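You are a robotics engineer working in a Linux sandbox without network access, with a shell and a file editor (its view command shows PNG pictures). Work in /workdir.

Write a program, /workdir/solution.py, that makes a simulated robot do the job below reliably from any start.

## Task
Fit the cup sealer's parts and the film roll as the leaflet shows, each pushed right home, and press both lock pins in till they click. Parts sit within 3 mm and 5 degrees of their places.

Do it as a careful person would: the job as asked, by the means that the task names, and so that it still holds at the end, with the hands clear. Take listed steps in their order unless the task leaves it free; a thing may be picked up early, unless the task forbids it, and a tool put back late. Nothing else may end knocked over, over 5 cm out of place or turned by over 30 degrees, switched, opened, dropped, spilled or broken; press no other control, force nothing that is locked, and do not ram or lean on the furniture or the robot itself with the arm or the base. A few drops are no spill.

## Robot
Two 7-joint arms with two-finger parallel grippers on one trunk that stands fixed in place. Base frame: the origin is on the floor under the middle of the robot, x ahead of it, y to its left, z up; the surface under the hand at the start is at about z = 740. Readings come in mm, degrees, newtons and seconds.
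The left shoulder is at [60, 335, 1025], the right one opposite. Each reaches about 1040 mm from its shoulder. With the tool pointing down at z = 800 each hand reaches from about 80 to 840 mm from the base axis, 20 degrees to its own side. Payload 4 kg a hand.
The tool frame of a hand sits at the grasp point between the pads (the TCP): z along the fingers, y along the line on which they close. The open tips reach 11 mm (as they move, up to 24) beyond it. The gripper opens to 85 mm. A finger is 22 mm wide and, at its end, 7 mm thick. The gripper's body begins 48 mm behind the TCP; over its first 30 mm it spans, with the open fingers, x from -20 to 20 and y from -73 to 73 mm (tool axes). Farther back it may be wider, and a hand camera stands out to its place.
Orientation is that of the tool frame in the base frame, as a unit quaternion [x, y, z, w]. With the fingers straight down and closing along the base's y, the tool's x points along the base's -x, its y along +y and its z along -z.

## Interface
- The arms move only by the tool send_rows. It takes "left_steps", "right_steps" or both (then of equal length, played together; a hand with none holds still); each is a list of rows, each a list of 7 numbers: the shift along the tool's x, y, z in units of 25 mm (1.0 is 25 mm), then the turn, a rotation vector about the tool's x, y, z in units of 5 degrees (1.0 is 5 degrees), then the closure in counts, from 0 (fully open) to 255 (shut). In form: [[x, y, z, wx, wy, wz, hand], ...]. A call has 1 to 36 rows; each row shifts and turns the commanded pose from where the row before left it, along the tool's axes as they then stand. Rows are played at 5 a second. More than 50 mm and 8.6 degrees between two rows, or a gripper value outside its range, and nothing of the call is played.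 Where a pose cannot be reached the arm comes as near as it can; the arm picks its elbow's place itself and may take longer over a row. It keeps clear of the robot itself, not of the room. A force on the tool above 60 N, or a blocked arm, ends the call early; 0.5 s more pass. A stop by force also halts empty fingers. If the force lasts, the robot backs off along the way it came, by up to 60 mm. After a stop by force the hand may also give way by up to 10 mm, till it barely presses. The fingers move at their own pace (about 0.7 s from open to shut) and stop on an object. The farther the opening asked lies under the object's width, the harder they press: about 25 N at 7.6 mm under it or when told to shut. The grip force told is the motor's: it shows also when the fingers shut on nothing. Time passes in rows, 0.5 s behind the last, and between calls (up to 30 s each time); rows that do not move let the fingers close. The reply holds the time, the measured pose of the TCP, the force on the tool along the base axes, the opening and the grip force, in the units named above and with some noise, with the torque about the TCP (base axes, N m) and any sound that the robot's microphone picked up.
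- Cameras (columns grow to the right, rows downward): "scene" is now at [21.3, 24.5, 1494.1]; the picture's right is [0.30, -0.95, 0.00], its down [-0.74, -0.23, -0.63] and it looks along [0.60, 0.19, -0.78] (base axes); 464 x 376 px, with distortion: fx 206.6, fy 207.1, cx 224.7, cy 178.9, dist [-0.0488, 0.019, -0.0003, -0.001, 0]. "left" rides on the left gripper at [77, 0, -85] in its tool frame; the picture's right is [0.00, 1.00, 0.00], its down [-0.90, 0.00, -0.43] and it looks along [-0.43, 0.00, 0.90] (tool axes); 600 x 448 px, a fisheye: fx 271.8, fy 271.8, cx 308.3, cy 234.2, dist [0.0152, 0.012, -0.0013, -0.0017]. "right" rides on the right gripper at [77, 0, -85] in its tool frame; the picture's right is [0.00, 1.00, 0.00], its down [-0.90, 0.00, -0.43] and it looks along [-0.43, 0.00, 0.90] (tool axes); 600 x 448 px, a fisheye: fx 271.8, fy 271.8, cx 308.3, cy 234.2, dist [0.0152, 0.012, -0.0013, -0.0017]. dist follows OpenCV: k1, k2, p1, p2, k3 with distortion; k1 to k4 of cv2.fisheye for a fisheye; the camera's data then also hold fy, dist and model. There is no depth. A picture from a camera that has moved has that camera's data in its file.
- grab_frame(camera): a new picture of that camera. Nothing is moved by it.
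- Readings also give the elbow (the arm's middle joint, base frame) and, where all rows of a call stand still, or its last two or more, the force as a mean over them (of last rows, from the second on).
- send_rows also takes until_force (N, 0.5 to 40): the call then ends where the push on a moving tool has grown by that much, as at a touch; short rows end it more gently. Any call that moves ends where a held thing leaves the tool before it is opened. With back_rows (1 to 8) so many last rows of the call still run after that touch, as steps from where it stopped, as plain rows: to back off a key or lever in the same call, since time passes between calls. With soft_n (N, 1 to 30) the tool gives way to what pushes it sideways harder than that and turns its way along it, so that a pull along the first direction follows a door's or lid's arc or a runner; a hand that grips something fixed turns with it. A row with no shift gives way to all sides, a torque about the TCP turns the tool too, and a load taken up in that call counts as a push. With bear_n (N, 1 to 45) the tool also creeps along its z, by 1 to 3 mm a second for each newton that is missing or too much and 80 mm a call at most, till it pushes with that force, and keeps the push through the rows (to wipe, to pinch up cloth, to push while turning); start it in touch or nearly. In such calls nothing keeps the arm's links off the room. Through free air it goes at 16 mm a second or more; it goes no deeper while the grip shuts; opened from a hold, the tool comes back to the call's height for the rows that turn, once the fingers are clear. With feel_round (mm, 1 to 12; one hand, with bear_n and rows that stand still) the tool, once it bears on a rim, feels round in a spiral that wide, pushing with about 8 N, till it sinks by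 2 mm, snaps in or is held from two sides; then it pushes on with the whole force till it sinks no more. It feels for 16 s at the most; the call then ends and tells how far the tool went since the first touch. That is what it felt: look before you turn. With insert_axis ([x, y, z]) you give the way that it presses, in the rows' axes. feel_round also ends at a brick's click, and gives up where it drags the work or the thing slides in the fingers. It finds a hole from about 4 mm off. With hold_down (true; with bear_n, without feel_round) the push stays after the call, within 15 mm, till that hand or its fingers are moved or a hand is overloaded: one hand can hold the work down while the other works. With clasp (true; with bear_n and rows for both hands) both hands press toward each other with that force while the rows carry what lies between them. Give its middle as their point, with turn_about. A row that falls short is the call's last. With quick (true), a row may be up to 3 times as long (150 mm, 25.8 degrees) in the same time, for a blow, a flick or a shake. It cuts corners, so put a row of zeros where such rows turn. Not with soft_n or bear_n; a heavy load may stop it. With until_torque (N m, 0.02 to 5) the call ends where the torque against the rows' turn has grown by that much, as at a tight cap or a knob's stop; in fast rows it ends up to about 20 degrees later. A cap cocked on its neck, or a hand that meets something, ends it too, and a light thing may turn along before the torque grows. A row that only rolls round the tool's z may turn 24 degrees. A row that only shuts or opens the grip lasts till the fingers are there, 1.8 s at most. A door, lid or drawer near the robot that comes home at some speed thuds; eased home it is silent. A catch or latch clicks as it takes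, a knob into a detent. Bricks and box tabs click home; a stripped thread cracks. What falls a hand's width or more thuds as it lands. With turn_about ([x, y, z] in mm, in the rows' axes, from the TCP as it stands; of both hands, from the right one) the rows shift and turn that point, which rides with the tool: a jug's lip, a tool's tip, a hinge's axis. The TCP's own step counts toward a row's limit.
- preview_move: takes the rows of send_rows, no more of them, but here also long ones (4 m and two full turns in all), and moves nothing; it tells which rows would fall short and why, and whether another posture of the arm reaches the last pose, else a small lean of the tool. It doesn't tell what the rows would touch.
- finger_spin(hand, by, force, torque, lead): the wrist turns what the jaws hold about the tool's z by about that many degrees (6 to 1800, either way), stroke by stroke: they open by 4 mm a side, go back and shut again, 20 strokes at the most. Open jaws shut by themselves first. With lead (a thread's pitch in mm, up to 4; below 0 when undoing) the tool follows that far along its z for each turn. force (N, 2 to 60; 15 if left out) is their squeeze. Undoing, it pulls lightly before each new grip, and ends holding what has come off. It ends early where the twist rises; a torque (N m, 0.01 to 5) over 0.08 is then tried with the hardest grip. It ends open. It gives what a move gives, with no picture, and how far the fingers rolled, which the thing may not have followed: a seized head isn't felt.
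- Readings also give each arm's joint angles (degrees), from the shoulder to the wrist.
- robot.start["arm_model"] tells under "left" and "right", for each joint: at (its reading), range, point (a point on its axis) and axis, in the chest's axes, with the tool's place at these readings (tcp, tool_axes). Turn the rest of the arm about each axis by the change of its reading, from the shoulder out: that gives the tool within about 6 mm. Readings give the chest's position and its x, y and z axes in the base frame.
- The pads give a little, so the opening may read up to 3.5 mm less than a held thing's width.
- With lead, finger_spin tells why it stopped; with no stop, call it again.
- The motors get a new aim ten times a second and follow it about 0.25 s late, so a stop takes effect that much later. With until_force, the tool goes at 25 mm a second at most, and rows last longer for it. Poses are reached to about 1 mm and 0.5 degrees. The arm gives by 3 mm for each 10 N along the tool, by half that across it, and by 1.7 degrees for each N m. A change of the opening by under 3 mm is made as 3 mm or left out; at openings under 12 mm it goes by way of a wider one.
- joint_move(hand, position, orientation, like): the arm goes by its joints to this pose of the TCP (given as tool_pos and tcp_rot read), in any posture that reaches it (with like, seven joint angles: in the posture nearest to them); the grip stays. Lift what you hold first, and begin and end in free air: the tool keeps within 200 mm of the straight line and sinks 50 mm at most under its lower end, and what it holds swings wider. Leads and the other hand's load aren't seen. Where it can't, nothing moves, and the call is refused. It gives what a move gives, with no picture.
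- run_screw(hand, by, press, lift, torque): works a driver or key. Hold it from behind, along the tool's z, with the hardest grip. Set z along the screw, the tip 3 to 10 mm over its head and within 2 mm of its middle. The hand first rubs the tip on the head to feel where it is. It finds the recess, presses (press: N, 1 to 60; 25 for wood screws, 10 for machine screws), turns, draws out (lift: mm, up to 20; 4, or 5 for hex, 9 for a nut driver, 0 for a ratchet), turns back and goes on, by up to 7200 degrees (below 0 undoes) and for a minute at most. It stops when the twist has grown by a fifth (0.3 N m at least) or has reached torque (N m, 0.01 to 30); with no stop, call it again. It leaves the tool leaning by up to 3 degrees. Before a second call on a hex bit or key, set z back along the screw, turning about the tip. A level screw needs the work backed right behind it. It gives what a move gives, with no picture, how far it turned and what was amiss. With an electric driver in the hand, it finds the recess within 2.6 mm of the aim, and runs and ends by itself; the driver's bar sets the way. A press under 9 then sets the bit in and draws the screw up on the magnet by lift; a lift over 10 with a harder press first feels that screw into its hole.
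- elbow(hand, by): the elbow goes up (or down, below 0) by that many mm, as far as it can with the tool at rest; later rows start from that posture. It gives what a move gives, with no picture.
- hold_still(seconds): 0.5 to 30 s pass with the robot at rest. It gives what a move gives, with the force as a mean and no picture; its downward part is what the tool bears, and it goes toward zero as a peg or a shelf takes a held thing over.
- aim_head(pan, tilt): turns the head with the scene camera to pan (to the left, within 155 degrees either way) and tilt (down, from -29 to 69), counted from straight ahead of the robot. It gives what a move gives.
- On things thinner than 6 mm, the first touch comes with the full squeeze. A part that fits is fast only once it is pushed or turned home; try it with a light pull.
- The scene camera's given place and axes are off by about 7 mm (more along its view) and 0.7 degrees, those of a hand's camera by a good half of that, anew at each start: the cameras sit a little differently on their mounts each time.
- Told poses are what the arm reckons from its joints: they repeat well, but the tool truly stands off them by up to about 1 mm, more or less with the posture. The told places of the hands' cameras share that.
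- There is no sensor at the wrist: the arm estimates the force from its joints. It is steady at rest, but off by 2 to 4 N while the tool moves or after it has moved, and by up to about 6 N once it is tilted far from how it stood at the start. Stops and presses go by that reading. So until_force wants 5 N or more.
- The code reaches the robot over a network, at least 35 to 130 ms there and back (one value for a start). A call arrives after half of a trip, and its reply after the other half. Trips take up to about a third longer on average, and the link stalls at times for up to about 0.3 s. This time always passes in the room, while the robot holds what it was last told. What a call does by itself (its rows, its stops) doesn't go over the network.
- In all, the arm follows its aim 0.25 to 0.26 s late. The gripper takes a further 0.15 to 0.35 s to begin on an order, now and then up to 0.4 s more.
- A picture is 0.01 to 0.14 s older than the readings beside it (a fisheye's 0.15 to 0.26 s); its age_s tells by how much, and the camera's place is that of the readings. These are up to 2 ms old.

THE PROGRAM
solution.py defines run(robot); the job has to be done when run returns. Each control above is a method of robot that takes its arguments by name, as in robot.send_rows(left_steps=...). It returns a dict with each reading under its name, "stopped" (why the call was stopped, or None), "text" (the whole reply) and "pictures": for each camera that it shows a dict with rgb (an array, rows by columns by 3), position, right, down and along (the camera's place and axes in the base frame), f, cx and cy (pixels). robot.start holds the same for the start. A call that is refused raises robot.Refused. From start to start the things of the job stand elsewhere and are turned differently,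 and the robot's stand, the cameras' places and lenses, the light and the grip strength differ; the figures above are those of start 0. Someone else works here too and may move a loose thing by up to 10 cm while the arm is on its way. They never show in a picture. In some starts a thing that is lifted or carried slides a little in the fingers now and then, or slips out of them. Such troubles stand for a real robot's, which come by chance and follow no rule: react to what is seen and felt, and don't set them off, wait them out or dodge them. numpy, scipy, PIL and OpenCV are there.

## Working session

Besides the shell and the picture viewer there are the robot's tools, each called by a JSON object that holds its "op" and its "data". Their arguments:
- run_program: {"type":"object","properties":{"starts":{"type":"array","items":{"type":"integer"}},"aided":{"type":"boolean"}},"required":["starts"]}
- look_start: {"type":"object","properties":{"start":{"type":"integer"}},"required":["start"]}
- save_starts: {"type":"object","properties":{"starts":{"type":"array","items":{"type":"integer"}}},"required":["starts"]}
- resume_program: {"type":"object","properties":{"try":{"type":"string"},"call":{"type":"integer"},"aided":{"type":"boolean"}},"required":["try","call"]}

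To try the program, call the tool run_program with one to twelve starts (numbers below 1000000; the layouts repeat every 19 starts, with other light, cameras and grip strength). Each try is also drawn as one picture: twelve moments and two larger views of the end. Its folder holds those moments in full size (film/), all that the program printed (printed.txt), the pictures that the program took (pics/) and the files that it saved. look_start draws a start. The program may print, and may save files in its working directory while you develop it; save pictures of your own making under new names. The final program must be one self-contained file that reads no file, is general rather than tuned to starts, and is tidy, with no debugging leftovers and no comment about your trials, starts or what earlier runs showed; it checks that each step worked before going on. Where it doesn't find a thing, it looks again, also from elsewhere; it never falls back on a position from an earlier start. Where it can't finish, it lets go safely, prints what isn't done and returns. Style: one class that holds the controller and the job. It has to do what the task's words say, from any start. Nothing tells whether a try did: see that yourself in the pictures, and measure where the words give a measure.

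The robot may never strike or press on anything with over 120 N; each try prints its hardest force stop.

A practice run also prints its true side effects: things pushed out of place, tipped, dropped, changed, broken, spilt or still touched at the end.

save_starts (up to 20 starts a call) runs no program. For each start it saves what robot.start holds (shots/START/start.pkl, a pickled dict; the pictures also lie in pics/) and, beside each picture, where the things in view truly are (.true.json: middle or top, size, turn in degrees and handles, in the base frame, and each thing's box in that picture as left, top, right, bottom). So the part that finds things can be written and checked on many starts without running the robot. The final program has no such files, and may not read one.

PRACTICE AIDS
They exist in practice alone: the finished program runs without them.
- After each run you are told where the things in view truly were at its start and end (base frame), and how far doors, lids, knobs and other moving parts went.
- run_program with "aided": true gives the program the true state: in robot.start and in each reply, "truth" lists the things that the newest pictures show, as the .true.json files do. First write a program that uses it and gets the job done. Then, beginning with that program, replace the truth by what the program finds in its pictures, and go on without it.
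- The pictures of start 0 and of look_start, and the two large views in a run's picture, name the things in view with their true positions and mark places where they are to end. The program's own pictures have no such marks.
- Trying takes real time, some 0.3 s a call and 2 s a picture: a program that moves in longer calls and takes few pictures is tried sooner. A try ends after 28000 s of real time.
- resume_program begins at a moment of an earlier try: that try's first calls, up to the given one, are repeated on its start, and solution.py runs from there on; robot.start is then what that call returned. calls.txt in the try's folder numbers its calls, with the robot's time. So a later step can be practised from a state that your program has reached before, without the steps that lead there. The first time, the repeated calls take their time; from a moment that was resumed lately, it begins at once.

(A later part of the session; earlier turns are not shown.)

```bash
cd /workdir; wc -l dev/*.py solution.py
```

```text
    49 dev/ba.py
    75 dev/base.py
    20 dev/d1.py
    20 dev/d2.py
   127 dev/d_common.py
    12 dev/diag.py
    16 dev/diag2.py
    50 dev/dv.py
    18 dev/e1.py
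    45 dev/e2.py
    81 dev/e3.py
    20 dev/e4.py
     6 dev/ed.py
    68 dev/fake.py
    32 dev/feas.py
    65 dev/held1.py
    25 dev/held_data.py
     7 dev/hv.py
    31 dev/kin0.py
    16 dev/m1.py
    26 dev/m2.py
    16 dev/m3.py
    11 dev/m4.py
    11 dev/m5.py
    15 dev/mont.py
    36 dev/off.py
   291 dev/p1_geom.py
   392 dev/p2_vis.py
   175 dev/p3_models.py
   289 dev/p4_job.py
   457 dev/p4_old.py
   142 dev/p5_find.py
   413 dev/p6_fit.py
   285 dev/p6_old.py
    15 dev/pick_data.py
    25 dev/rect.py
    29 dev/t_det.py
    45 dev/tr.py
    29 dev/tri.py
  1829 solution.py
  5314 total
```

```bash
cd /workdir/dev; cat p1_geom.py
```

```text
"""Assembles the cup sealer as its leaflet shows: pan, ring, rollers, reel, spool and lock pins."""
from collections import namedtuple
from types import SimpleNamespace

import cv2
import numpy as np
from scipy import ndimage
from scipy.spatial.transform import Rotation

X, Y, Z = np.eye(3)
HANDS = ("left", "right")
TABLE_Z, TRAY_FLOOR, PEG = 740.0, 6.0, 30.0  # the last two: heights of a tray's floor and of a roller's peg on it


# ---------------------------------------------------------------- poses (4 x 4, mm and degrees)

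def unit(v):
    v = np.asarray(v, float)
    return v / np.maximum(np.sqrt((v * v).sum(-1, keepdims=True)), 1e-12)


def cross(a, b):
    """As numpy's, but quicker for few vectors."""
    a, b = np.asarray(a), np.asarray(b)
    return a.take((1, 2, 0), -1) * b.take((2, 0, 1), -1) - a.take((2, 0, 1), -1) * b.take((1, 2, 0), -1)


def pose(at=(0, 0, 0), axes=None):
    T = np.eye(4)
    T[:3, 3] = at
    if axes is not None:
        T[:3, :3] = axes
    return T


def shift(x=0.0, y=0.0, z=0.0):
    return pose((x, y, z))


def turn(axis, degrees):
    return pose(axes=Rotation.from_rotvec(np.radians(degrees) * np.asarray(axis, float)).as_matrix())


def aimed(at, z, x):
    """The pose at a point with its z along z and its x as near to x as can be."""
    z = unit(z)
    x = unit(x - z * np.dot(x, z))
    return pose(at, np.column_stack([x, cross(z, x), z]))


def twist(v):
    """The pose of a shift v[:3] and a rotation vector v[3:]."""
    return pose(v[:3], Rotation.from_rotvec(v[3:6], degrees=True).as_matrix())


def untwist(T):
    return np.r_[T[:3, 3], Rotation.from_matrix(T[:3, :3]).as_rotvec(degrees=True)]


def inverse(T):
    return pose(-T[:3, 3] @ T[:3, :3], T[:3, :3].T)


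def carry(T, points):
    return np.asarray(points, float) @ T[:3, :3].T + T[:3, 3]


def angle(a, b):
    return np.degrees(np.arccos(np.clip(np.dot(unit(a), unit(b)), -1, 1)))


def heading(degrees, rise=0.0):
    a, e = np.radians([degrees, rise])
    return np.array([np.cos(a) * np.cos(e), np.sin(a) * np.cos(e), np.sin(e)])


def line(A, B, step, turn_step=8.0):
    """Evenly spaced poses from A (left out) to B."""
    v = untwist(inverse(A) @ B)
    n = int(np.ceil(max(np.linalg.norm(v[:3]) / step, np.linalg.norm(v[3:]) / turn_step, 1)))
    return [A @ twist(v * i / n) for i in range(1, n + 1)]


# ---------------------------------------------------------------- solids

# A box (axis None) or a tube along an axis. Its tint is the mix of colours by which its outline is sought,
# blunt the radius of a box's edges, and creases tells whether the rims of a tube's ends show against itself.
Solid = namedtuple("Solid", "middle half axis bore tint blunt creases")
RED, BLUE, YELLOW, ORANGE = (1, -0.5, -0.5), (-0.8, -0.2, 1), (0.5, 0.5, -1), (1, 0, -1)
DARK, PALE, ANY = (-0.33, -0.33, -0.33), (-0.6, 0.6, 0.6), (0, 0, 0)


def box(x, y, z, tint=None, blunt=0.0):
    ends = np.array([x, y, z], float)
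    return Solid(ends.mean(1), np.abs(ends[:, 1] - ends[:, 0]) / 2, None, 0.0, tint, blunt, False)


def tube(radius, span, bore=0.0, tint=None, axis=2, at=(0, 0, 0), creases=False):
    middle, half = np.array(at, float), np.full(3, float(radius))
    middle[axis], half[axis] = np.mean(span), abs(span[1] - span[0]) / 2
    return Solid(middle, half, axis, bore, tint, 0.0, creases)


def depth_outside(solid, points):
    """Signed distance of points from a solid."""
    d = np.abs(points - solid.middle)
    if solid.axis is None:
        d = d - solid.half
    else:
        a, b, c = solid.axis, (solid.axis + 1) % 3, (solid.axis + 2) % 3
        r = np.hypot(d[:, b], d[:, c])
        across = np.maximum(r - solid.half[b], solid.bore - r) if solid.bore else r - solid.half[b]
        d = np.column_stack([across, d[:, a] - solid.half[a]])
    return np.linalg.norm(np.maximum(d, 0), axis=1) + np.minimum(d.max(1), 0)


def clearance(balls, bodies, cap=40.0):
    """For sets of balls (n, m, 4), each set's least distance from the bodies [(solids, pose)], up to cap."""
    flat = balls.reshape(-1, 4)
    gap = np.full(len(flat), cap)
    reach = flat[:, 3:] + cap
    for solids, T in bodies:
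        local = (flat[:, :3] - T[:3, 3]) @ T[:3, :3]
        low = np.min([s.middle - s.half for s in solids], 0)
        high = np.max([s.middle + s.half for s in solids], 0)
        near = np.flatnonzero((np.abs(local - (low + high) / 2) < (high - low) / 2 + reach).all(1))
        local, radius, least = local[near], flat[near, 3], gap[near]
        for solid in solids if len(near) else ():
            least = np.minimum(least, depth_outside(solid, local) - radius)
        gap[near] = least
    return gap.reshape(balls.shape[:2]).min(1)


def chain(a, b, radius, spacing=None):
    """A row of balls from a to b."""
    a, b = np.asarray(a, float), np.asarray(b, float)
    n = int(np.ceil(np.linalg.norm(b - a) / (spacing or 1.2 * radius))) + 1
    return np.column_stack([np.linspace(a, b, n), np.full(n, radius)])


def balls_of(solids):
    """Balls that stand for the outlines of solids."""
    out = []
    for s in solids:
        if s.axis is None:
            for a in range(3):
                for i, j in ((1, 1), (1, -1), (-1, 1), (-1, -1)):
                    corner = np.roll([1, i, j], a) * s.half
                    out.append(chain(s.middle + corner, s.middle + corner * np.roll([-1, 1, 1], a), 0.5, 20))
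        elif s.half[:2].min() < 25 and s.half[2] > s.half[0]:
            end = Z * (s.half[2] - s.half[0] * 0.7)
            out.append(chain(s.middle - end, s.middle + end, s.half[0]))
        else:
            around = np.linspace(0, 360, int(s.half[0] / 3) + 6, endpoint=False)
            for spoke in (heading(a) * s.half[0] for a in around):
                out.append(chain(s.middle + spoke - Z * s.half[2], s.middle + spoke + Z * s.half[2], 0.5, 25))
    return np.vstack(out)


def carry_balls(T, balls):
    """Balls (m, 4) at each of the poses T (n, 4, 4)."""
    at = balls[:, :3] @ T[:, :3, :3].transpose(0, 2, 1) + T[:, None, :3, 3]
    return np.concatenate([at, np.broadcast_to(balls[:, 3:], at.shape[:2] + (1,))], 2)


# ---------------------------------------------------------------- the hand

CAMERA_MOUNT = aimed((77, 0, -85), (-0.4305, 0, 0.9026), Y)


def finger_tip(opening):
    """How far the tips reach beyond the TCP."""
    return np.sqrt(57.5 ** 2 - (opening / 2 - 5.7) ** 2) - 33.0


def finger_balls(opening):
    """Both fingers with their links, in the tool frame."""
    w, tip = opening / 2, finger_tip(opening)
    swing = 0.8 * (1 - opening / 85.4)
    knuckle = (30.6 + 32.1 * np.cos(swing - 0.19), -83.5 + 32.1 * np.sin(swing - 0.19))
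    half = [chain((x, w + 3.3, tip - 3.3), (x, w + 3.3, tip - 36), 3.4, 7) for x in (-7.8, 0, 7.8)]
    for side in (-1, 1):
        half += [chain((side * 4, w + 9, tip - 12), (side * 4, w + 9, tip - 38), 4.6, 9),
                 chain((side * 7, w + 9, tip - 44), (side * 7, w + 17, tip - 47), 6.5, 9),
                 chain((side * 12.5, w + 4, tip - 47), (side * 12.5, 13.2, -77.5), 7, 12),
                 chain((side * 10, w + 25.5, tip - 52), (side * 10, *knuckle), 7.5, 12)]
    half = np.vstack(half + [chain((0, *knuckle), (0, 36, -85), 10, 14)])
    return np.vstack([half, half * (1, -1, 1, 1)])


PALM_BALLS = np.vstack([chain((0, -12, -66), (0, 12, -66), 17, 12), chain((0, -20, -85), (0, 20, -85), 22, 20)])
WRIST_BALLS = np.vstack([chain((0, 0, -122), (0, 0, -160), 41, 20), chain((45, 0, -118), (82, 0, -99), 19),
                         chain((58, -32, -156), (58, 32, -156), 20)]
                        + [chain((-41, y, -93), (-41, y, -110), 14) for y in (-10, 10)])
BODY_BALLS = np.vstack([PALM_BALLS, WRIST_BALLS])


def hand_balls(opening):
    return np.vstack([finger_balls(opening), BODY_BALLS])


# ---------------------------------------------------------------- the arms

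Arm = namedtuple("Arm", "points axes tool limits")  # joints' points and axes and the tool, all at zero readings


def joint_frames(arm, q):
    """For postures q (n, 7): the joints' points and axes (n, 7, 3) and the tool's poses."""
    q = np.radians(np.atleast_2d(q))
    R, t = np.broadcast_to(np.eye(3), (len(q), 3, 3)), np.zeros((len(q), 3))
    points, axes = [], []
    for i, (point, axis) in enumerate(zip(arm.points, arm.axes)):
        points.append(R @ point + t)
        axes.append(R @ axis)
        K = cross(np.eye(3), axis)
        R = R @ (np.eye(3) + np.sin(q[:, i, None, None]) * K + (1 - np.cos(q[:, i, None, None])) * (K @ K))
        t = points[-1] - R @ point
    T = np.zeros((len(q), 4, 4))
    T[:, :3, :3], T[:, :3, 3], T[:, 3, 3] = R, t, 1
    return np.stack(points, 1), np.stack(axes, 1), T @ arm.tool


def arm_from(model, chest):
    read = Arm(carry(chest, model["point"]), unit(model["axis"]) @ chest[:3, :3].T,
               chest @ pose(model["tcp"], Rotation.from_matrix(np.transpose(model["tool_axes"])).as_matrix()),
               np.array(model["range"], float))
    points, axes, tool = joint_frames(read, -np.array(model["at"]))
    return Arm(points[0], axes[0], tool[0], read.limits)


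def follow(arm, q, goals, rounds=2):
    """Brings postures to poses by the least joint motion, as the robot does; also gives what is left over."""
    for i in range(rounds + 1):
        points, axes, T = joint_frames(arm, q)
        swing = cross(T[:, :3, :3].swapaxes(-1, -2), goals[..., :3, :3].swapaxes(-1, -2)).sum(-2) / 2
        miss = np.concatenate([goals[..., :3, 3] - T[:, :3, 3], 300 * swing], 1)
        if i == rounds:
            return q, np.linalg.norm(miss, axis=1)
        J = np.concatenate([cross(axes, T[:, None, :3, 3] - points), 300 * axes], 2)
        step = J @ np.linalg.solve(J.transpose(0, 2, 1) @ J + 40 * np.eye(6), miss[..., None])
        q = q + np.degrees(step[..., 0])


def postures(arm, goals, swivels=np.arange(-100, 101, 20)):
    """Many postures for each of the poses: the index of each one's pose, and its joint angles."""
    def about(axis, t):
        return Rotation.from_rotvec(t[:, None] * axis).as_matrix()

    upper, fore = (np.linalg.norm(arm.points[i + 2] - arm.points[i]) for i in (1, 3))
    index = np.repeat(np.arange(len(goals)), len(swivels))
    G, swivel = np.asarray(goals)[index], np.radians(np.tile(swivels, len(goals)))[:, None]
    wrist = G[:, :3, 3] - G[:, :3, 2] * np.linalg.norm(arm.tool[:3, 3] - arm.points[5]) - arm.points[1]
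    span = np.clip(np.linalg.norm(wrist, axis=1, keepdims=True), upper - fore + 1, upper + fore - 1)
    n = unit(wrist)
    up = unit(Z - n * n[:, 2:])
    along = (span ** 2 + upper ** 2 - fore ** 2) / (2 * span)
    elbow = n * along + np.sqrt(upper ** 2 - along ** 2) * (np.cos(swivel) * up + np.sin(swivel) * cross(n, up))
    t = [np.arctan2(elbow[:, 1], elbow[:, 0]), np.arccos(elbow[:, 2] / upper)]
    R = about(Z, t[0]) @ about(Y, t[1])
    f = np.einsum("nij,ni->nj", R, unit(n * span - elbow))
    t += [np.arctan2(f[:, 1], f[:, 0]), np.arccos(np.clip(f[:, 2], -1, 1))]
    M = (R @ about(Z, t[2]) @ about(Y, t[3])).transpose(0, 2, 1) @ G[:, :3, :3] @ arm.tool[:3, :3].T
    t += [np.arctan2(M[:, 1, 2], M[:, 0, 2]), np.arccos(np.clip(M[:, 2, 2], -1, 1)), np.arctan2(M[:, 2, 1], -M[:, 2, 0])]
    q = np.degrees(np.column_stack(t)) * np.sign(arm.axes @ (Y + Z))
    for first in (0, 4):
        twin = q.copy()
        twin[:, first:first + 3] = q[:, first:first + 3] * (1, -1, 1) + (180, 0, 180)
        q, index = np.vstack([q, twin]), np.r_[index, index]
    q = (q + 180) % 360 - 180
    keep = (slack(arm, q) > -5) & (np.abs(q[:, 0]) < 125)
    q, left_over = follow(arm, q[keep], np.asarray(goals)[index[keep]], 4)
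    good = (left_over < 1) & (slack(arm, q) > 0)
    return index[keep][good], q[good]


JOINT_RESERVE = np.array([25, 15, 25, 4, 25, 6, 25])


def slack(arm, q):
    """Degrees that postures have left before a joint comes too near its limit."""
    return (np.minimum(q - arm.limits[:, 0], arm.limits[:, 1] - q) - JOINT_RESERVE).min(-1)


def link_balls(points):
    """The upper arm, forearm and wrist of postures, from their joints' points."""
    out = []
    for a, b, shares, radius in ((1, 3, np.linspace(0.3, 1, 8), 54), (3, 5, np.linspace(0.14, 1, 8), 49),
                                 (5, 6, np.linspace(0.25, 0.9, 4), 45)):
        at = points[:, a, None] + shares[:, None] * (points[:, b] - points[:, a])[:, None]
        out.append(np.concatenate([at, np.full(at.shape[:2] + (1,), radius)], 2))
    return np.concatenate(out, 1)
```

```bash
cd /workdir/dev; cat p2_vis.py
```

```text
# ---------------------------------------------------------------- cameras and outline fitting

# A picture with the camera's told pose and its lens; balls stand for the parts of the robot that may block it.
View = namedtuple("View", "camera rgb pose focal middle dist fisheye balls")


def view_of(camera, picture, balls, tcp=None):
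    """A hand's camera is placed from that hand's TCP, so that both share the arm's errors."""
    axes = Rotation.from_matrix(np.column_stack([picture[k] for k in ("right", "down", "along")])).as_matrix()
    at = picture["position"] if tcp is None else tcp - axes @ inverse(CAMERA_MOUNT)[:3, 3]
    rgb = np.asarray(picture["rgb"], np.float32)
    grey = rgb.mean(2)
    neutral = rgb[(grey > np.percentile(grey, 40)) & (np.ptp(rgb, axis=2) < 0.35 * grey + 1)]
    cast = np.median(neutral / (neutral.mean(1, keepdims=True) + 1e-3), 0) if len(neutral) > 100 else 1
    return View(camera, (rgb / cast).astype(np.float32), pose(at, axes),
                np.array([picture["f"], picture.get("fy", picture["f"])]), np.array([picture["cx"], picture["cy"]]),
                np.array(picture["dist"], float), picture["model"] == "fisheye", balls)


def bend(view, t):
    """The lens's radial stretch at an angle (fisheye) or a tangent t from its axis."""
    k = view.dist if view.fisheye else (view.dist[0], view.dist[1], view.dist[4], 0)
    t = t * t
    return 1 + t * (k[0] + t * (k[1] + t * (k[2] + t * k[3])))


def project(view, points):
    """Pixels of points in the camera's frame."""
    r = np.hypot(points[..., 0], points[..., 1]) + 1e-9
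    t = np.minimum(np.arctan2(r, points[..., 2]), 1.4)
    t = t if view.fisheye else np.tan(t)
    return points[..., :2] * (t * bend(view, t) / r)[..., None] * view.focal + view.middle


def rays(view, pixels):
    """Directions of pixels in the camera's frame."""
    flat = (np.asarray(pixels, float) - view.middle) / view.focal
    t = r = np.linalg.norm(flat, axis=-1, keepdims=True) + 1e-9
    for _ in range(8):
        t = r / bend(view, t)
    t = t if view.fisheye else np.arctan(t)
    return np.concatenate([flat / r * np.sin(t), np.cos(t)], -1)


def in_picture(view, pixels, border=4):
    size = np.array(view.rgb.shape[1::-1])
    inside = ((pixels > border) & (pixels < size - 1 - border)).all(-1)
    if view.fisheye:
        inside &= np.linalg.norm((pixels - view.middle) / view.focal, axis=-1) < 1.08 - border / view.focal[0]
    return inside


def sample(image, pixels):
    flat = np.resize(pixels.astype(np.float32), (pixels.size // 2000 + 1, 1000, 2))
    got = cv2.remap(image, flat, None, cv2.INTER_LINEAR, borderMode=cv2.BORDER_REPLICATE)
    return got.reshape((-1,) + image.shape[2:])[:pixels.size // 2].reshape(pixels.shape[:-1] + image.shape[2:])


def blocked(solids, eye, points):
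    """Which points the solids hide from the eye."""
    way = points - eye
    way = np.where(np.abs(way) < 1e-9, 1e-9, way)
    hit = np.zeros(len(points), bool)
    for s in solids:
        start, half = eye - s.middle, s.half - 0.3 * s.blunt
        t0, t1 = (-half - start) / way, (half - start) / way
        enter, leave = np.maximum(np.minimum(t0, t1).max(1), 0), np.minimum(np.maximum(t0, t1).min(1), 1)
        i = np.flatnonzero(enter < leave)
        if s.axis is None or not len(i):
            hit[i] = True
            continue
        flat = [(s.axis + 1) % 3, (s.axis + 2) % 3]
        o, d = start[flat], way[i][:, flat]
        dd = (d * d).sum(1)
        nearest = -(d @ o) / dd
        off = o @ o - nearest ** 2 * dd
        outer, inner = (np.sqrt(np.maximum(r * r - off, 0) / dd) for r in (s.half[flat[0]], s.bore))
        enter, leave = np.maximum(enter[i], nearest - outer), np.minimum(leave[i], nearest + outer)
        hit[i] |= (enter < leave) & ((enter < nearest - inner) | (leave > nearest + inner))
    return hit


def behind_balls(balls, eye, points):
    way = points - eye
    length = np.linalg.norm(way, axis=1, keepdims=True)
    to = balls[:, :3] - eye
    along = np.clip(way / length @ to.T, 0, length)
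    return ((to * to).sum(1) - 2 * along * (way / length @ to.T) + along ** 2 < balls[:, 3] ** 2).any(1)


def solid_outline(s, eye, spacing):
    """Stretches of a solid's outline as the eye sees it: points, tangents, outward ways, and if it is a crease."""
    def spread(half):
        n = int(2 * half / spacing)
        return ((np.arange(n) + 0.5) / max(n, 1) * 2 - 1)[:, None] * half

    axes, to_eye = np.eye(3), eye - s.middle
    if s.axis is None:
        facing = np.sign(to_eye) * (np.abs(to_eye) > s.half - s.blunt)
        for a, i, j in ((a, i, j) for a in range(3) for i in (-1, 1) for j in (-1, 1)):
            b, c = (a + 1) % 3, (a + 2) % 3
            if (facing[b] == i) != (facing[c] == j):
                corner = (axes[b] * i + axes[c] * j) * (s.half - s.blunt)
                out = unit(cross(axes[a], to_eye - corner))
                out = out * np.sign(out @ (axes[b] * i + axes[c] * j))
                yield corner + out * s.blunt + spread(s.half[a] - s.blunt - 1) * axes[a], axes[a], out, False
        return
    axis, radius = axes[s.axis], s.half[(s.axis + 1) % 3]
    across = to_eye - axis * to_eye[s.axis] + 1e-6 * axes[(s.axis + 1) % 3]
    u, v = unit(across), cross(axis, unit(across))
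    for r, side in ((radius, 1), (s.bore, -1))[:1 + (s.bore > 0)]:
        around = spread(np.pi * r) / r
        spoke = np.cos(around) * u + np.sin(around) * v
        for end in (-1, 1):
            at = spoke * r + axis * end * s.half[s.axis]
            wall, cap = side * ((to_eye - at) * spoke).sum(1) > 0, end * to_eye[s.axis] > s.half[s.axis]
            out = unit(cross(cross(axis, spoke), to_eye - at))
            out = out * np.sign((out * (side * spoke + end * axis)).sum(1, keepdims=True))
            for keep, crease in ((wall != cap, side < 0), (wall & cap & s.creases, True)):
                if s.creases or not crease or s.tint == PALE:
                    yield at[keep], cross(axis, spoke[keep]), out[keep], crease and s.tint != PALE
    share = radius / np.linalg.norm(across)
    for side in (-1, 1) if share < 1 else ():
        out = share * u + side * np.sqrt(1 - share ** 2) * v
        yield out * radius + spread(s.half[s.axis]) * axis, axis, out, False


def outline(view, eye_pose, solids, T, others=(), spacing=5.0):
    """The visible outline of a body at the pose T, about every so many pixels.

    Gives the points in the body's frame, their pixels, their outward ways in the picture, tints and solids."""
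    into_eye = inverse(eye_pose) @ T
    eye = inverse(into_eye)[:3, 3]
    parts = []
    for i, s in enumerate(solids):
        step = max(spacing * np.linalg.norm(eye - s.middle) / view.focal[0], 1.0)
        for at, tangent, out, crease in solid_outline(s, eye, step) if s.tint else ():
            parts.append(np.hstack([np.broadcast_to(c, (len(at), np.shape(c)[-1]))
                                    for c in (at + s.middle, tangent, out, ANY if crease else s.tint, [i])]))
    rows = np.vstack(parts + [np.zeros((0, 13))])
    rows = rows[in_picture(view, project(view, carry(into_eye, rows[:, :3])))]
    rows = rows[~blocked(solids, eye, rows[:, :3] + 0.6 * rows[:, 6:9] + 0.6 * unit(eye - rows[:, :3]))]
    for other, place in others:
        local = inverse(place) @ T
        near = rows[:, :3] + 4 * unit(eye - rows[:, :3])
        rows = rows[~blocked(other, carry(local, eye), carry(local, near))]
    rows = rows[~behind_balls(view.balls, view.pose[:3, 3], carry(view.pose @ into_eye, rows[:, :3]))]
    pixels, along, out = (project(view, carry(into_eye, rows[:, :3] + 0.2 * d)) for d in (0, rows[:, 3:6], rows[:, 6:9]))
    normal = unit((along - pixels)[:, ::-1] * (1, -1))
    normal *= np.sign((normal * (out - pixels)).sum(1, keepdims=True))
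    return rows[:, :3], pixels, normal, rows[:, 9:12], rows[:, 12].astype(int)


def edge_offsets(view, pixels, normal, tint, reach):
    """How far along its normal the edge of each outline point lies in the picture, and how clear it is."""
    if not len(pixels):
        return np.zeros(0), np.zeros(0)
    steps = np.arange(-np.ceil(reach) - 2, np.ceil(reach) + 2.1, 0.5)
    spots = pixels[:, None] + steps[:, None] * normal[:, None]
    profile = np.mean([sample(view.rgb, spots + side * normal[:, None, ::-1] * (1, -1)) for side in (-1.5, 0, 1.5)], 0)
    profile = (profile / 255) ** 1.8  # lenses blur the light itself, so edges are placed in linear light
    slope = -2 * ndimage.gaussian_filter1d(profile, 1.6, axis=1, order=1, mode="nearest")
    score = np.where(tint.any(1)[:, None], (slope * tint[:, None]).sum(2), np.linalg.norm(slope, axis=2) * 0.6)
    light = ndimage.uniform_filter1d(profile.mean(2), 9, axis=1, mode="nearest") + 0.03
    before, at, after = score[:, :-2], score[:, 1:-1], score[:, 2:]
    clear = at / light[:, 1:-1]
    peaks = (at >= before) & (at > after) & (np.abs(steps[1:-1]) <= reach)
    worth = np.where(peaks, np.sqrt(np.maximum(clear, 0)) * np.exp(-0.7 * (steps[1:-1] / reach) ** 2), 0)
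    row, best = np.arange(len(pixels)), worth.argmax(1)
    before, at, after = before[row, best], at[row, best], after[row, best]
    offset = steps[1:-1][best] + 0.25 * (before - after) / np.minimum(before - 2 * at + after, -1e-9)
    return offset, np.where(worth[row, best] > 0, np.clip((clear[row, best] - 0.022) / 0.045, 0, 1), 0)


# One body in one picture: place(x) gives the poses of the camera and of the body for the unknowns x.
Sight = namedtuple("Sight", "view solids place others")
Fit = namedtuple("Fit", "x hits points")


def fit_outlines(sights, sigma, reaches=(10, 6, 3, 2), start=None):
    """Finds the unknowns, expected within sigma of zero, that lay the outlines on the pictures' edges.

    Also tells for each sight how many outline points then lie on edges, and how many there are."""
    sigma = np.asarray(sigma, float)
    x = np.zeros(len(sigma)) if start is None else np.array(start, float)
    for reach in reaches:
        found = []
        for s in sights:
            points, pixels, normal, tint, _ = outline(s.view, s.place(x)[0], s.solids, s.place(x)[1], s.others)
            offset, clear = edge_offsets(s.view, pixels, normal, tint, reach)
            found.append((points, pixels + offset[:, None] * normal, normal, clear))

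        def misses(v):
            return np.concatenate([((project(s.view, carry(inverse(eye) @ T, points)) - goal) * normal).sum(1)
                                   for s, (points, goal, normal, _) in zip(sights, found) for eye, T in [s.place(v)]])

        miss, clear = misses(x), np.concatenate([f[3] for f in found])
        J = np.column_stack([(misses(x + d) - miss) / 0.01 for d in 0.01 * np.eye(len(x))])
        step = np.zeros(len(x))
        for scale in np.geomspace(reach / 2, max(reach / 8, 0.4), 8):
            weight = clear / (1 + ((miss + J @ step) / scale) ** 2) ** 2 / max(scale, 1.0) ** 2
            normal_matrix = J.T @ (J * weight[:, None]) + np.diag(sigma ** -2)
            step = -np.linalg.solve(normal_matrix, J.T @ (weight * miss) + x / sigma ** 2)
        x = x + step
    good = np.split((np.abs(miss + J @ step) < 1.0) & (clear > 0.3), np.cumsum([len(f[0]) for f in found])[:-1])
    return Fit(x, np.array([g.sum() for g in good]), np.array([len(g) for g in good]))


def agreement(fit, sights=slice(None)):
    """The share of the outline that lies on edges; a short outline counts for less."""
    return fit.hits[sights].sum() / (fit.points[sights].sum() + 4)


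# ---------------------------------------------------------------- searching the table

HUES = {RED: (0, 14), ORANGE: (22, 12), YELLOW: (48, 13), BLUE: (225, 25)}


def colour_mask(view, tint):
    """Where the picture shows a tint, or nearly."""
    hue, saturation, value = cv2.split(cv2.cvtColor(cv2.GaussianBlur(view.rgb, (0, 0), 0.7), cv2.COLOR_RGB2HSV))
    if tint == DARK:
        mask = value < 0.55 * np.percentile(value, 85)
    else:
        mask = (np.abs((hue - HUES[tint][0] + 180) % 360 - 180) < HUES[tint][1]) & (saturation > 0.3) & (value > 25)
    return cv2.dilate(mask.astype(np.float32), np.ones((5, 5)))


def edge_field(view, tint, blur):
    """The ways out of a tint across the picture's edges, as pairs of numbers; for ANY with their angles doubled."""
    smooth = cv2.GaussianBlur(view.rgb, (0, 0), 0.8)
    down, right = np.gradient(smooth, axis=(0, 1))
    slope = (right + 1j * down) / (cv2.blur(smooth.mean(2), (7, 7)) + 25)[..., None]
    way = -slope @ np.array(tint) if any(tint) else (slope ** 2).mean(2)
    size = np.abs(way) if any(tint) else np.sqrt(np.abs(way))
    way = way / (np.abs(way) + 1e-12) * np.clip((size - 0.008) / 0.025, 0, 1)
    return cv2.GaussianBlur(np.dstack([way.real, way.imag]).astype(np.float32), (0, 0), blur)


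def along_field(field, tint, pixels, normal):
    """How well the edges at pixels (n, m, 2) agree with the outward ways (m, 2) of an outline."""
    way = (normal @ (1, 1j)) ** (1 if any(tint) else 2)
    return (sample(field, pixels) * np.column_stack([way.real, way.imag])).sum(2)


def scan(views, eyes, solids, badge, attitudes, places, step):
    """Tries a body in each attitude at the places (n, 3), a grid of that step; gives its likely poses, best first.

    With a badge, a tint and a point of the body, only places are tried where that point shows the tint."""
    into_eyes, needed = [inverse(eye) for eye in eyes], min(2, len(views))
    if badge:
        tint, mark = badge
        attitudes = [pose(-carry(T, mark) * (1, 1, 0)) @ T for T in attitudes]
        shown = np.zeros(len(places))
        for view, into_eye in zip(views, into_eyes):
            marks = places + carry(attitudes[0], mark)
            pixels = project(view, carry(into_eye, marks))
            i = np.flatnonzero((sample(colour_mask(view, tint), pixels) > 0.5) & in_picture(view, pixels))
            shown[i] += ~behind_balls(view.balls, view.pose[:3, 3], marks[i])
        places = places[shown >= (needed if tint == DARK else 1)]
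    fields = [{tint: edge_field(view, tint, max(0.5 * step * view.focal[0] / (eye[2, 3] - TABLE_Z), 0.8))
               for tint in {s.tint for s in solids if s.tint} | {ANY}} for view, eye in zip(views, eyes)]
    cells, member = np.unique(np.round(places[:, :2] / (80 if len(attitudes) == 1 else 240)), axis=0, return_inverse=True)
    found = []
    for near, attitude in ((places[member.ravel() == i], T) for i in range(len(cells)) for T in attitudes):
        total, seen = np.zeros(len(near)), 0
        for view, eye, into_eye, field in zip(views, eyes, into_eyes, fields):
            points, _, normal, tints, _ = outline(view._replace(balls=view.balls[:0]), eye, solids,
                                                  pose(near.mean(0)) @ attitude, (), 3.0)
            if len(points) < 8:
                continue
            few, seen = np.linspace(0, len(points) - 1, min(len(points), 60)).astype(int), seen + 1
            pixels = project(view, carry(into_eye, near[:, None] + carry(attitude, points[few])))
            for tint, image in field.items():
                own = (tints[few] == tint).all(1)
                total += along_field(image, tint, pixels[:, own], normal[few][own]).sum(1) / len(few)
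        found += [(total[i] / max(seen, needed), pose(near[i]) @ attitude) for i in np.argsort(-total)[:4]]
    return [T for _, T in sorted(found, key=lambda entry: -entry[0])]


def distinct(poses, count, distance, degrees):
    """The first poses that differ from those before them by a distance or a turn."""
    kept = []
    for T in poses:
        steps = [untwist(inverse(K) @ T) for K in kept]
        if all(np.linalg.norm(v[:3]) > distance or np.linalg.norm(v[3:]) > degrees for v in steps):
            kept.append(T)
        if len(kept) == count:
            break
    return kept


def grid(x, y, z, step):
    return np.array([(a, b, z) for a in np.arange(*x, step) for b in np.arange(*y, step)])


def rib_turn(views, eyes, T):
    """By how many degrees the inner disc's ribs are turned from T; their tops are as grey as the top of its hub."""
    angles = np.arange(-30, 30)
    spots = np.array([[heading(a + rib) * r + 75 * Z for r in (11.3, 19, 22, 25, 28) for rib in range(0, 360, 60)] for a in angles])
    spots, unlike = carry(T, spots), np.zeros(len(angles))
    for view, eye in zip(views, eyes):
        pixels = project(view, carry(inverse(eye), spots))
        seen = in_picture(view, pixels) & ~behind_balls(view.balls, view.pose[:3, 3], spots.reshape(-1, 3)).reshape(60, -1)
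        grey = np.log(sample(view.rgb.mean(2), pixels) + 8)
        if seen[:, :6].any() and (eye[:3, 3] - T[:3, 3]) @ T[:3, 2] > 100:
            off = np.abs(grey[:, 6:] - np.median(grey[:, :6][seen[:, :6]]))
            unlike += np.minimum(off, 0.3)[:, seen[:, 6:].all(0)].sum(1) / np.linalg.norm(eye[:3, 3] - T[:3, 3])
    return angles[ndimage.gaussian_filter1d(unlike, 3, mode="wrap").argmin()] if unlike.any() else 0


# ---------------------------------------------------------------- a part between the fingers

# In the tool's frame: the camera, the part's solids and pose, the hold, and the bodies that may hide the part.
# The hold is a frame in the middle of the pads' touch, with its z down the part and its y from pad to pad.
Load = namedtuple("Load", "eye solids pose hold others")


def slid(load, x):
    """The load after a slide along the hold's x and z and round its y and x."""
    slide = shift(x[0], 0, x[1]) @ turn(Y, x[2]) @ turn(X, x[3])
    return load._replace(pose=load.hold @ slide @ inverse(load.hold) @ load.pose)


def fit_load(views, load, sigma, reaches):
    sights = [Sight(view, load.solids, lambda x: (load.eye, slid(load, x).pose), load.others) for view in views]
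    return fit_outlines(sights, sigma, reaches).x


def telling_outline(view, load):
    """A load's outline, with the weight that each point has in telling whether it has sunk or swung."""
    points, pixels, normal, tint, _ = outline(view, load.eye, load.solids, load.pose, load.others, 3.0)
    moved = [project(view, carry(inverse(load.eye) @ slid(load, x).pose, points)) - pixels for x in np.eye(4)[1:3]]
    weight = (np.array(moved) * normal).sum(2) ** 2
    return points, pixels, normal, tint, (weight / (weight.sum(1, keepdims=True) + 1)).mean(0)


def load_agreement(views, load):
    """The weighted share of a load's outline that lies on edges in all of the pictures."""
    _, pixels, normal, tint, weight = telling_outline(views[-1], load)
    edges = [edge_offsets(view, pixels, normal, tint, 2) for view in views]
    return weight @ np.min([clear * np.exp(-(offset / 1.2) ** 4) for offset, clear in edges], 0)


def oddness(x):
    """How unlikely slides are: parts sink and swing, but hardly go sideways or up."""
    sideways, down, swing = np.abs(x[..., 0]), x[..., 1], np.abs(x[..., 2])
    return 0.04 * np.maximum(sideways - 0.25 * down, 0) + np.maximum(0.004 * down, -0.06 * down) + 0.003 * swing


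def slide_guesses(views, load):
    """The slides that best lay a load's outline on the pictures' edges; one that is held far off its middle only swings."""
    fields = [{tint: edge_field(view, tint, 1.5) for tint in {s.tint for s in load.solids if s.tint} | {ANY}} for view in views]
    lever = carry(inverse(load.hold) @ load.pose, load.solids[0].middle)[0]
    slides = np.array([(side, 0, down) for down in range(25 if abs(lever) < 50 else 1) for side in range(-6, 7)
                       if abs(side) <= 1 + down / 4], float)
    offsets, found = slides @ load.hold[:3, :3].T @ load.eye[:3, :3], []
    for middle in range(-45, 46, 9):
        points, _, normal, tints, weight = telling_outline(views[-1], slid(load, (0, 0, middle, 0)))
        if weight.sum() < 0.5:
            continue
        few = np.searchsorted(np.cumsum(weight) / weight.sum(), (np.arange(40) + 0.5) / 40)
        for swing in middle + np.arange(-4, 4.5, 0.75):
            spots = carry(inverse(load.eye) @ slid(load, (0, 0, swing, 0)).pose, points[few])
            pixels = project(views[-1], spots + offsets[:, None])
            x = np.column_stack([slides[:, ::2], np.tile((swing, 0), (len(slides), 1))])
            total = -oddness(x)
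            for tint in fields[0]:
                own = (tints[few] == tint).all(1)
                total += np.min([along_field(field[tint], tint, pixels[:, own], normal[few][own]) for field in fields], 0).sum(1) / 40
            found += [(total[i], x[i]) for i in np.argsort(-total)[:2]]
    kept = []
    for _, x in sorted(found, key=lambda entry: -entry[0]):
        if len(kept) < 4 and all(np.abs(x - other).max() > 2 for other in kept):
            kept.append(x)
    return kept


def seek_slide(views, load, least):
    """The slide that the pictures show, zeros if it moves no point by least, and how well the outline agrees with them."""
    best = np.zeros(4)
    clear = score = load_agreement(views, slid(load, fit_load(views, load, (0.15, 0.15, 0.1, 0.05), (2,))))
    for x in slide_guesses(views, load) if clear < 0.85 else ():
        x = x + fit_load(views, slid(load, x), (0.7, 1, 0.7, 0.01 + 0.03 * abs(load.pose[1, 3])), (3, 2))
        share = load_agreement(views, slid(load, x))
        if share - 0.1 - oddness(x) > score:
            best, clear, score = x, share, share - 0.1 - oddness(x)
    moved = balls_of(load.solids)[:, :3]
    moved = carry(slid(load, best).pose, moved) - carry(load.pose, moved)
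    return best * (np.linalg.norm(moved, axis=1).max() > least), clear
```

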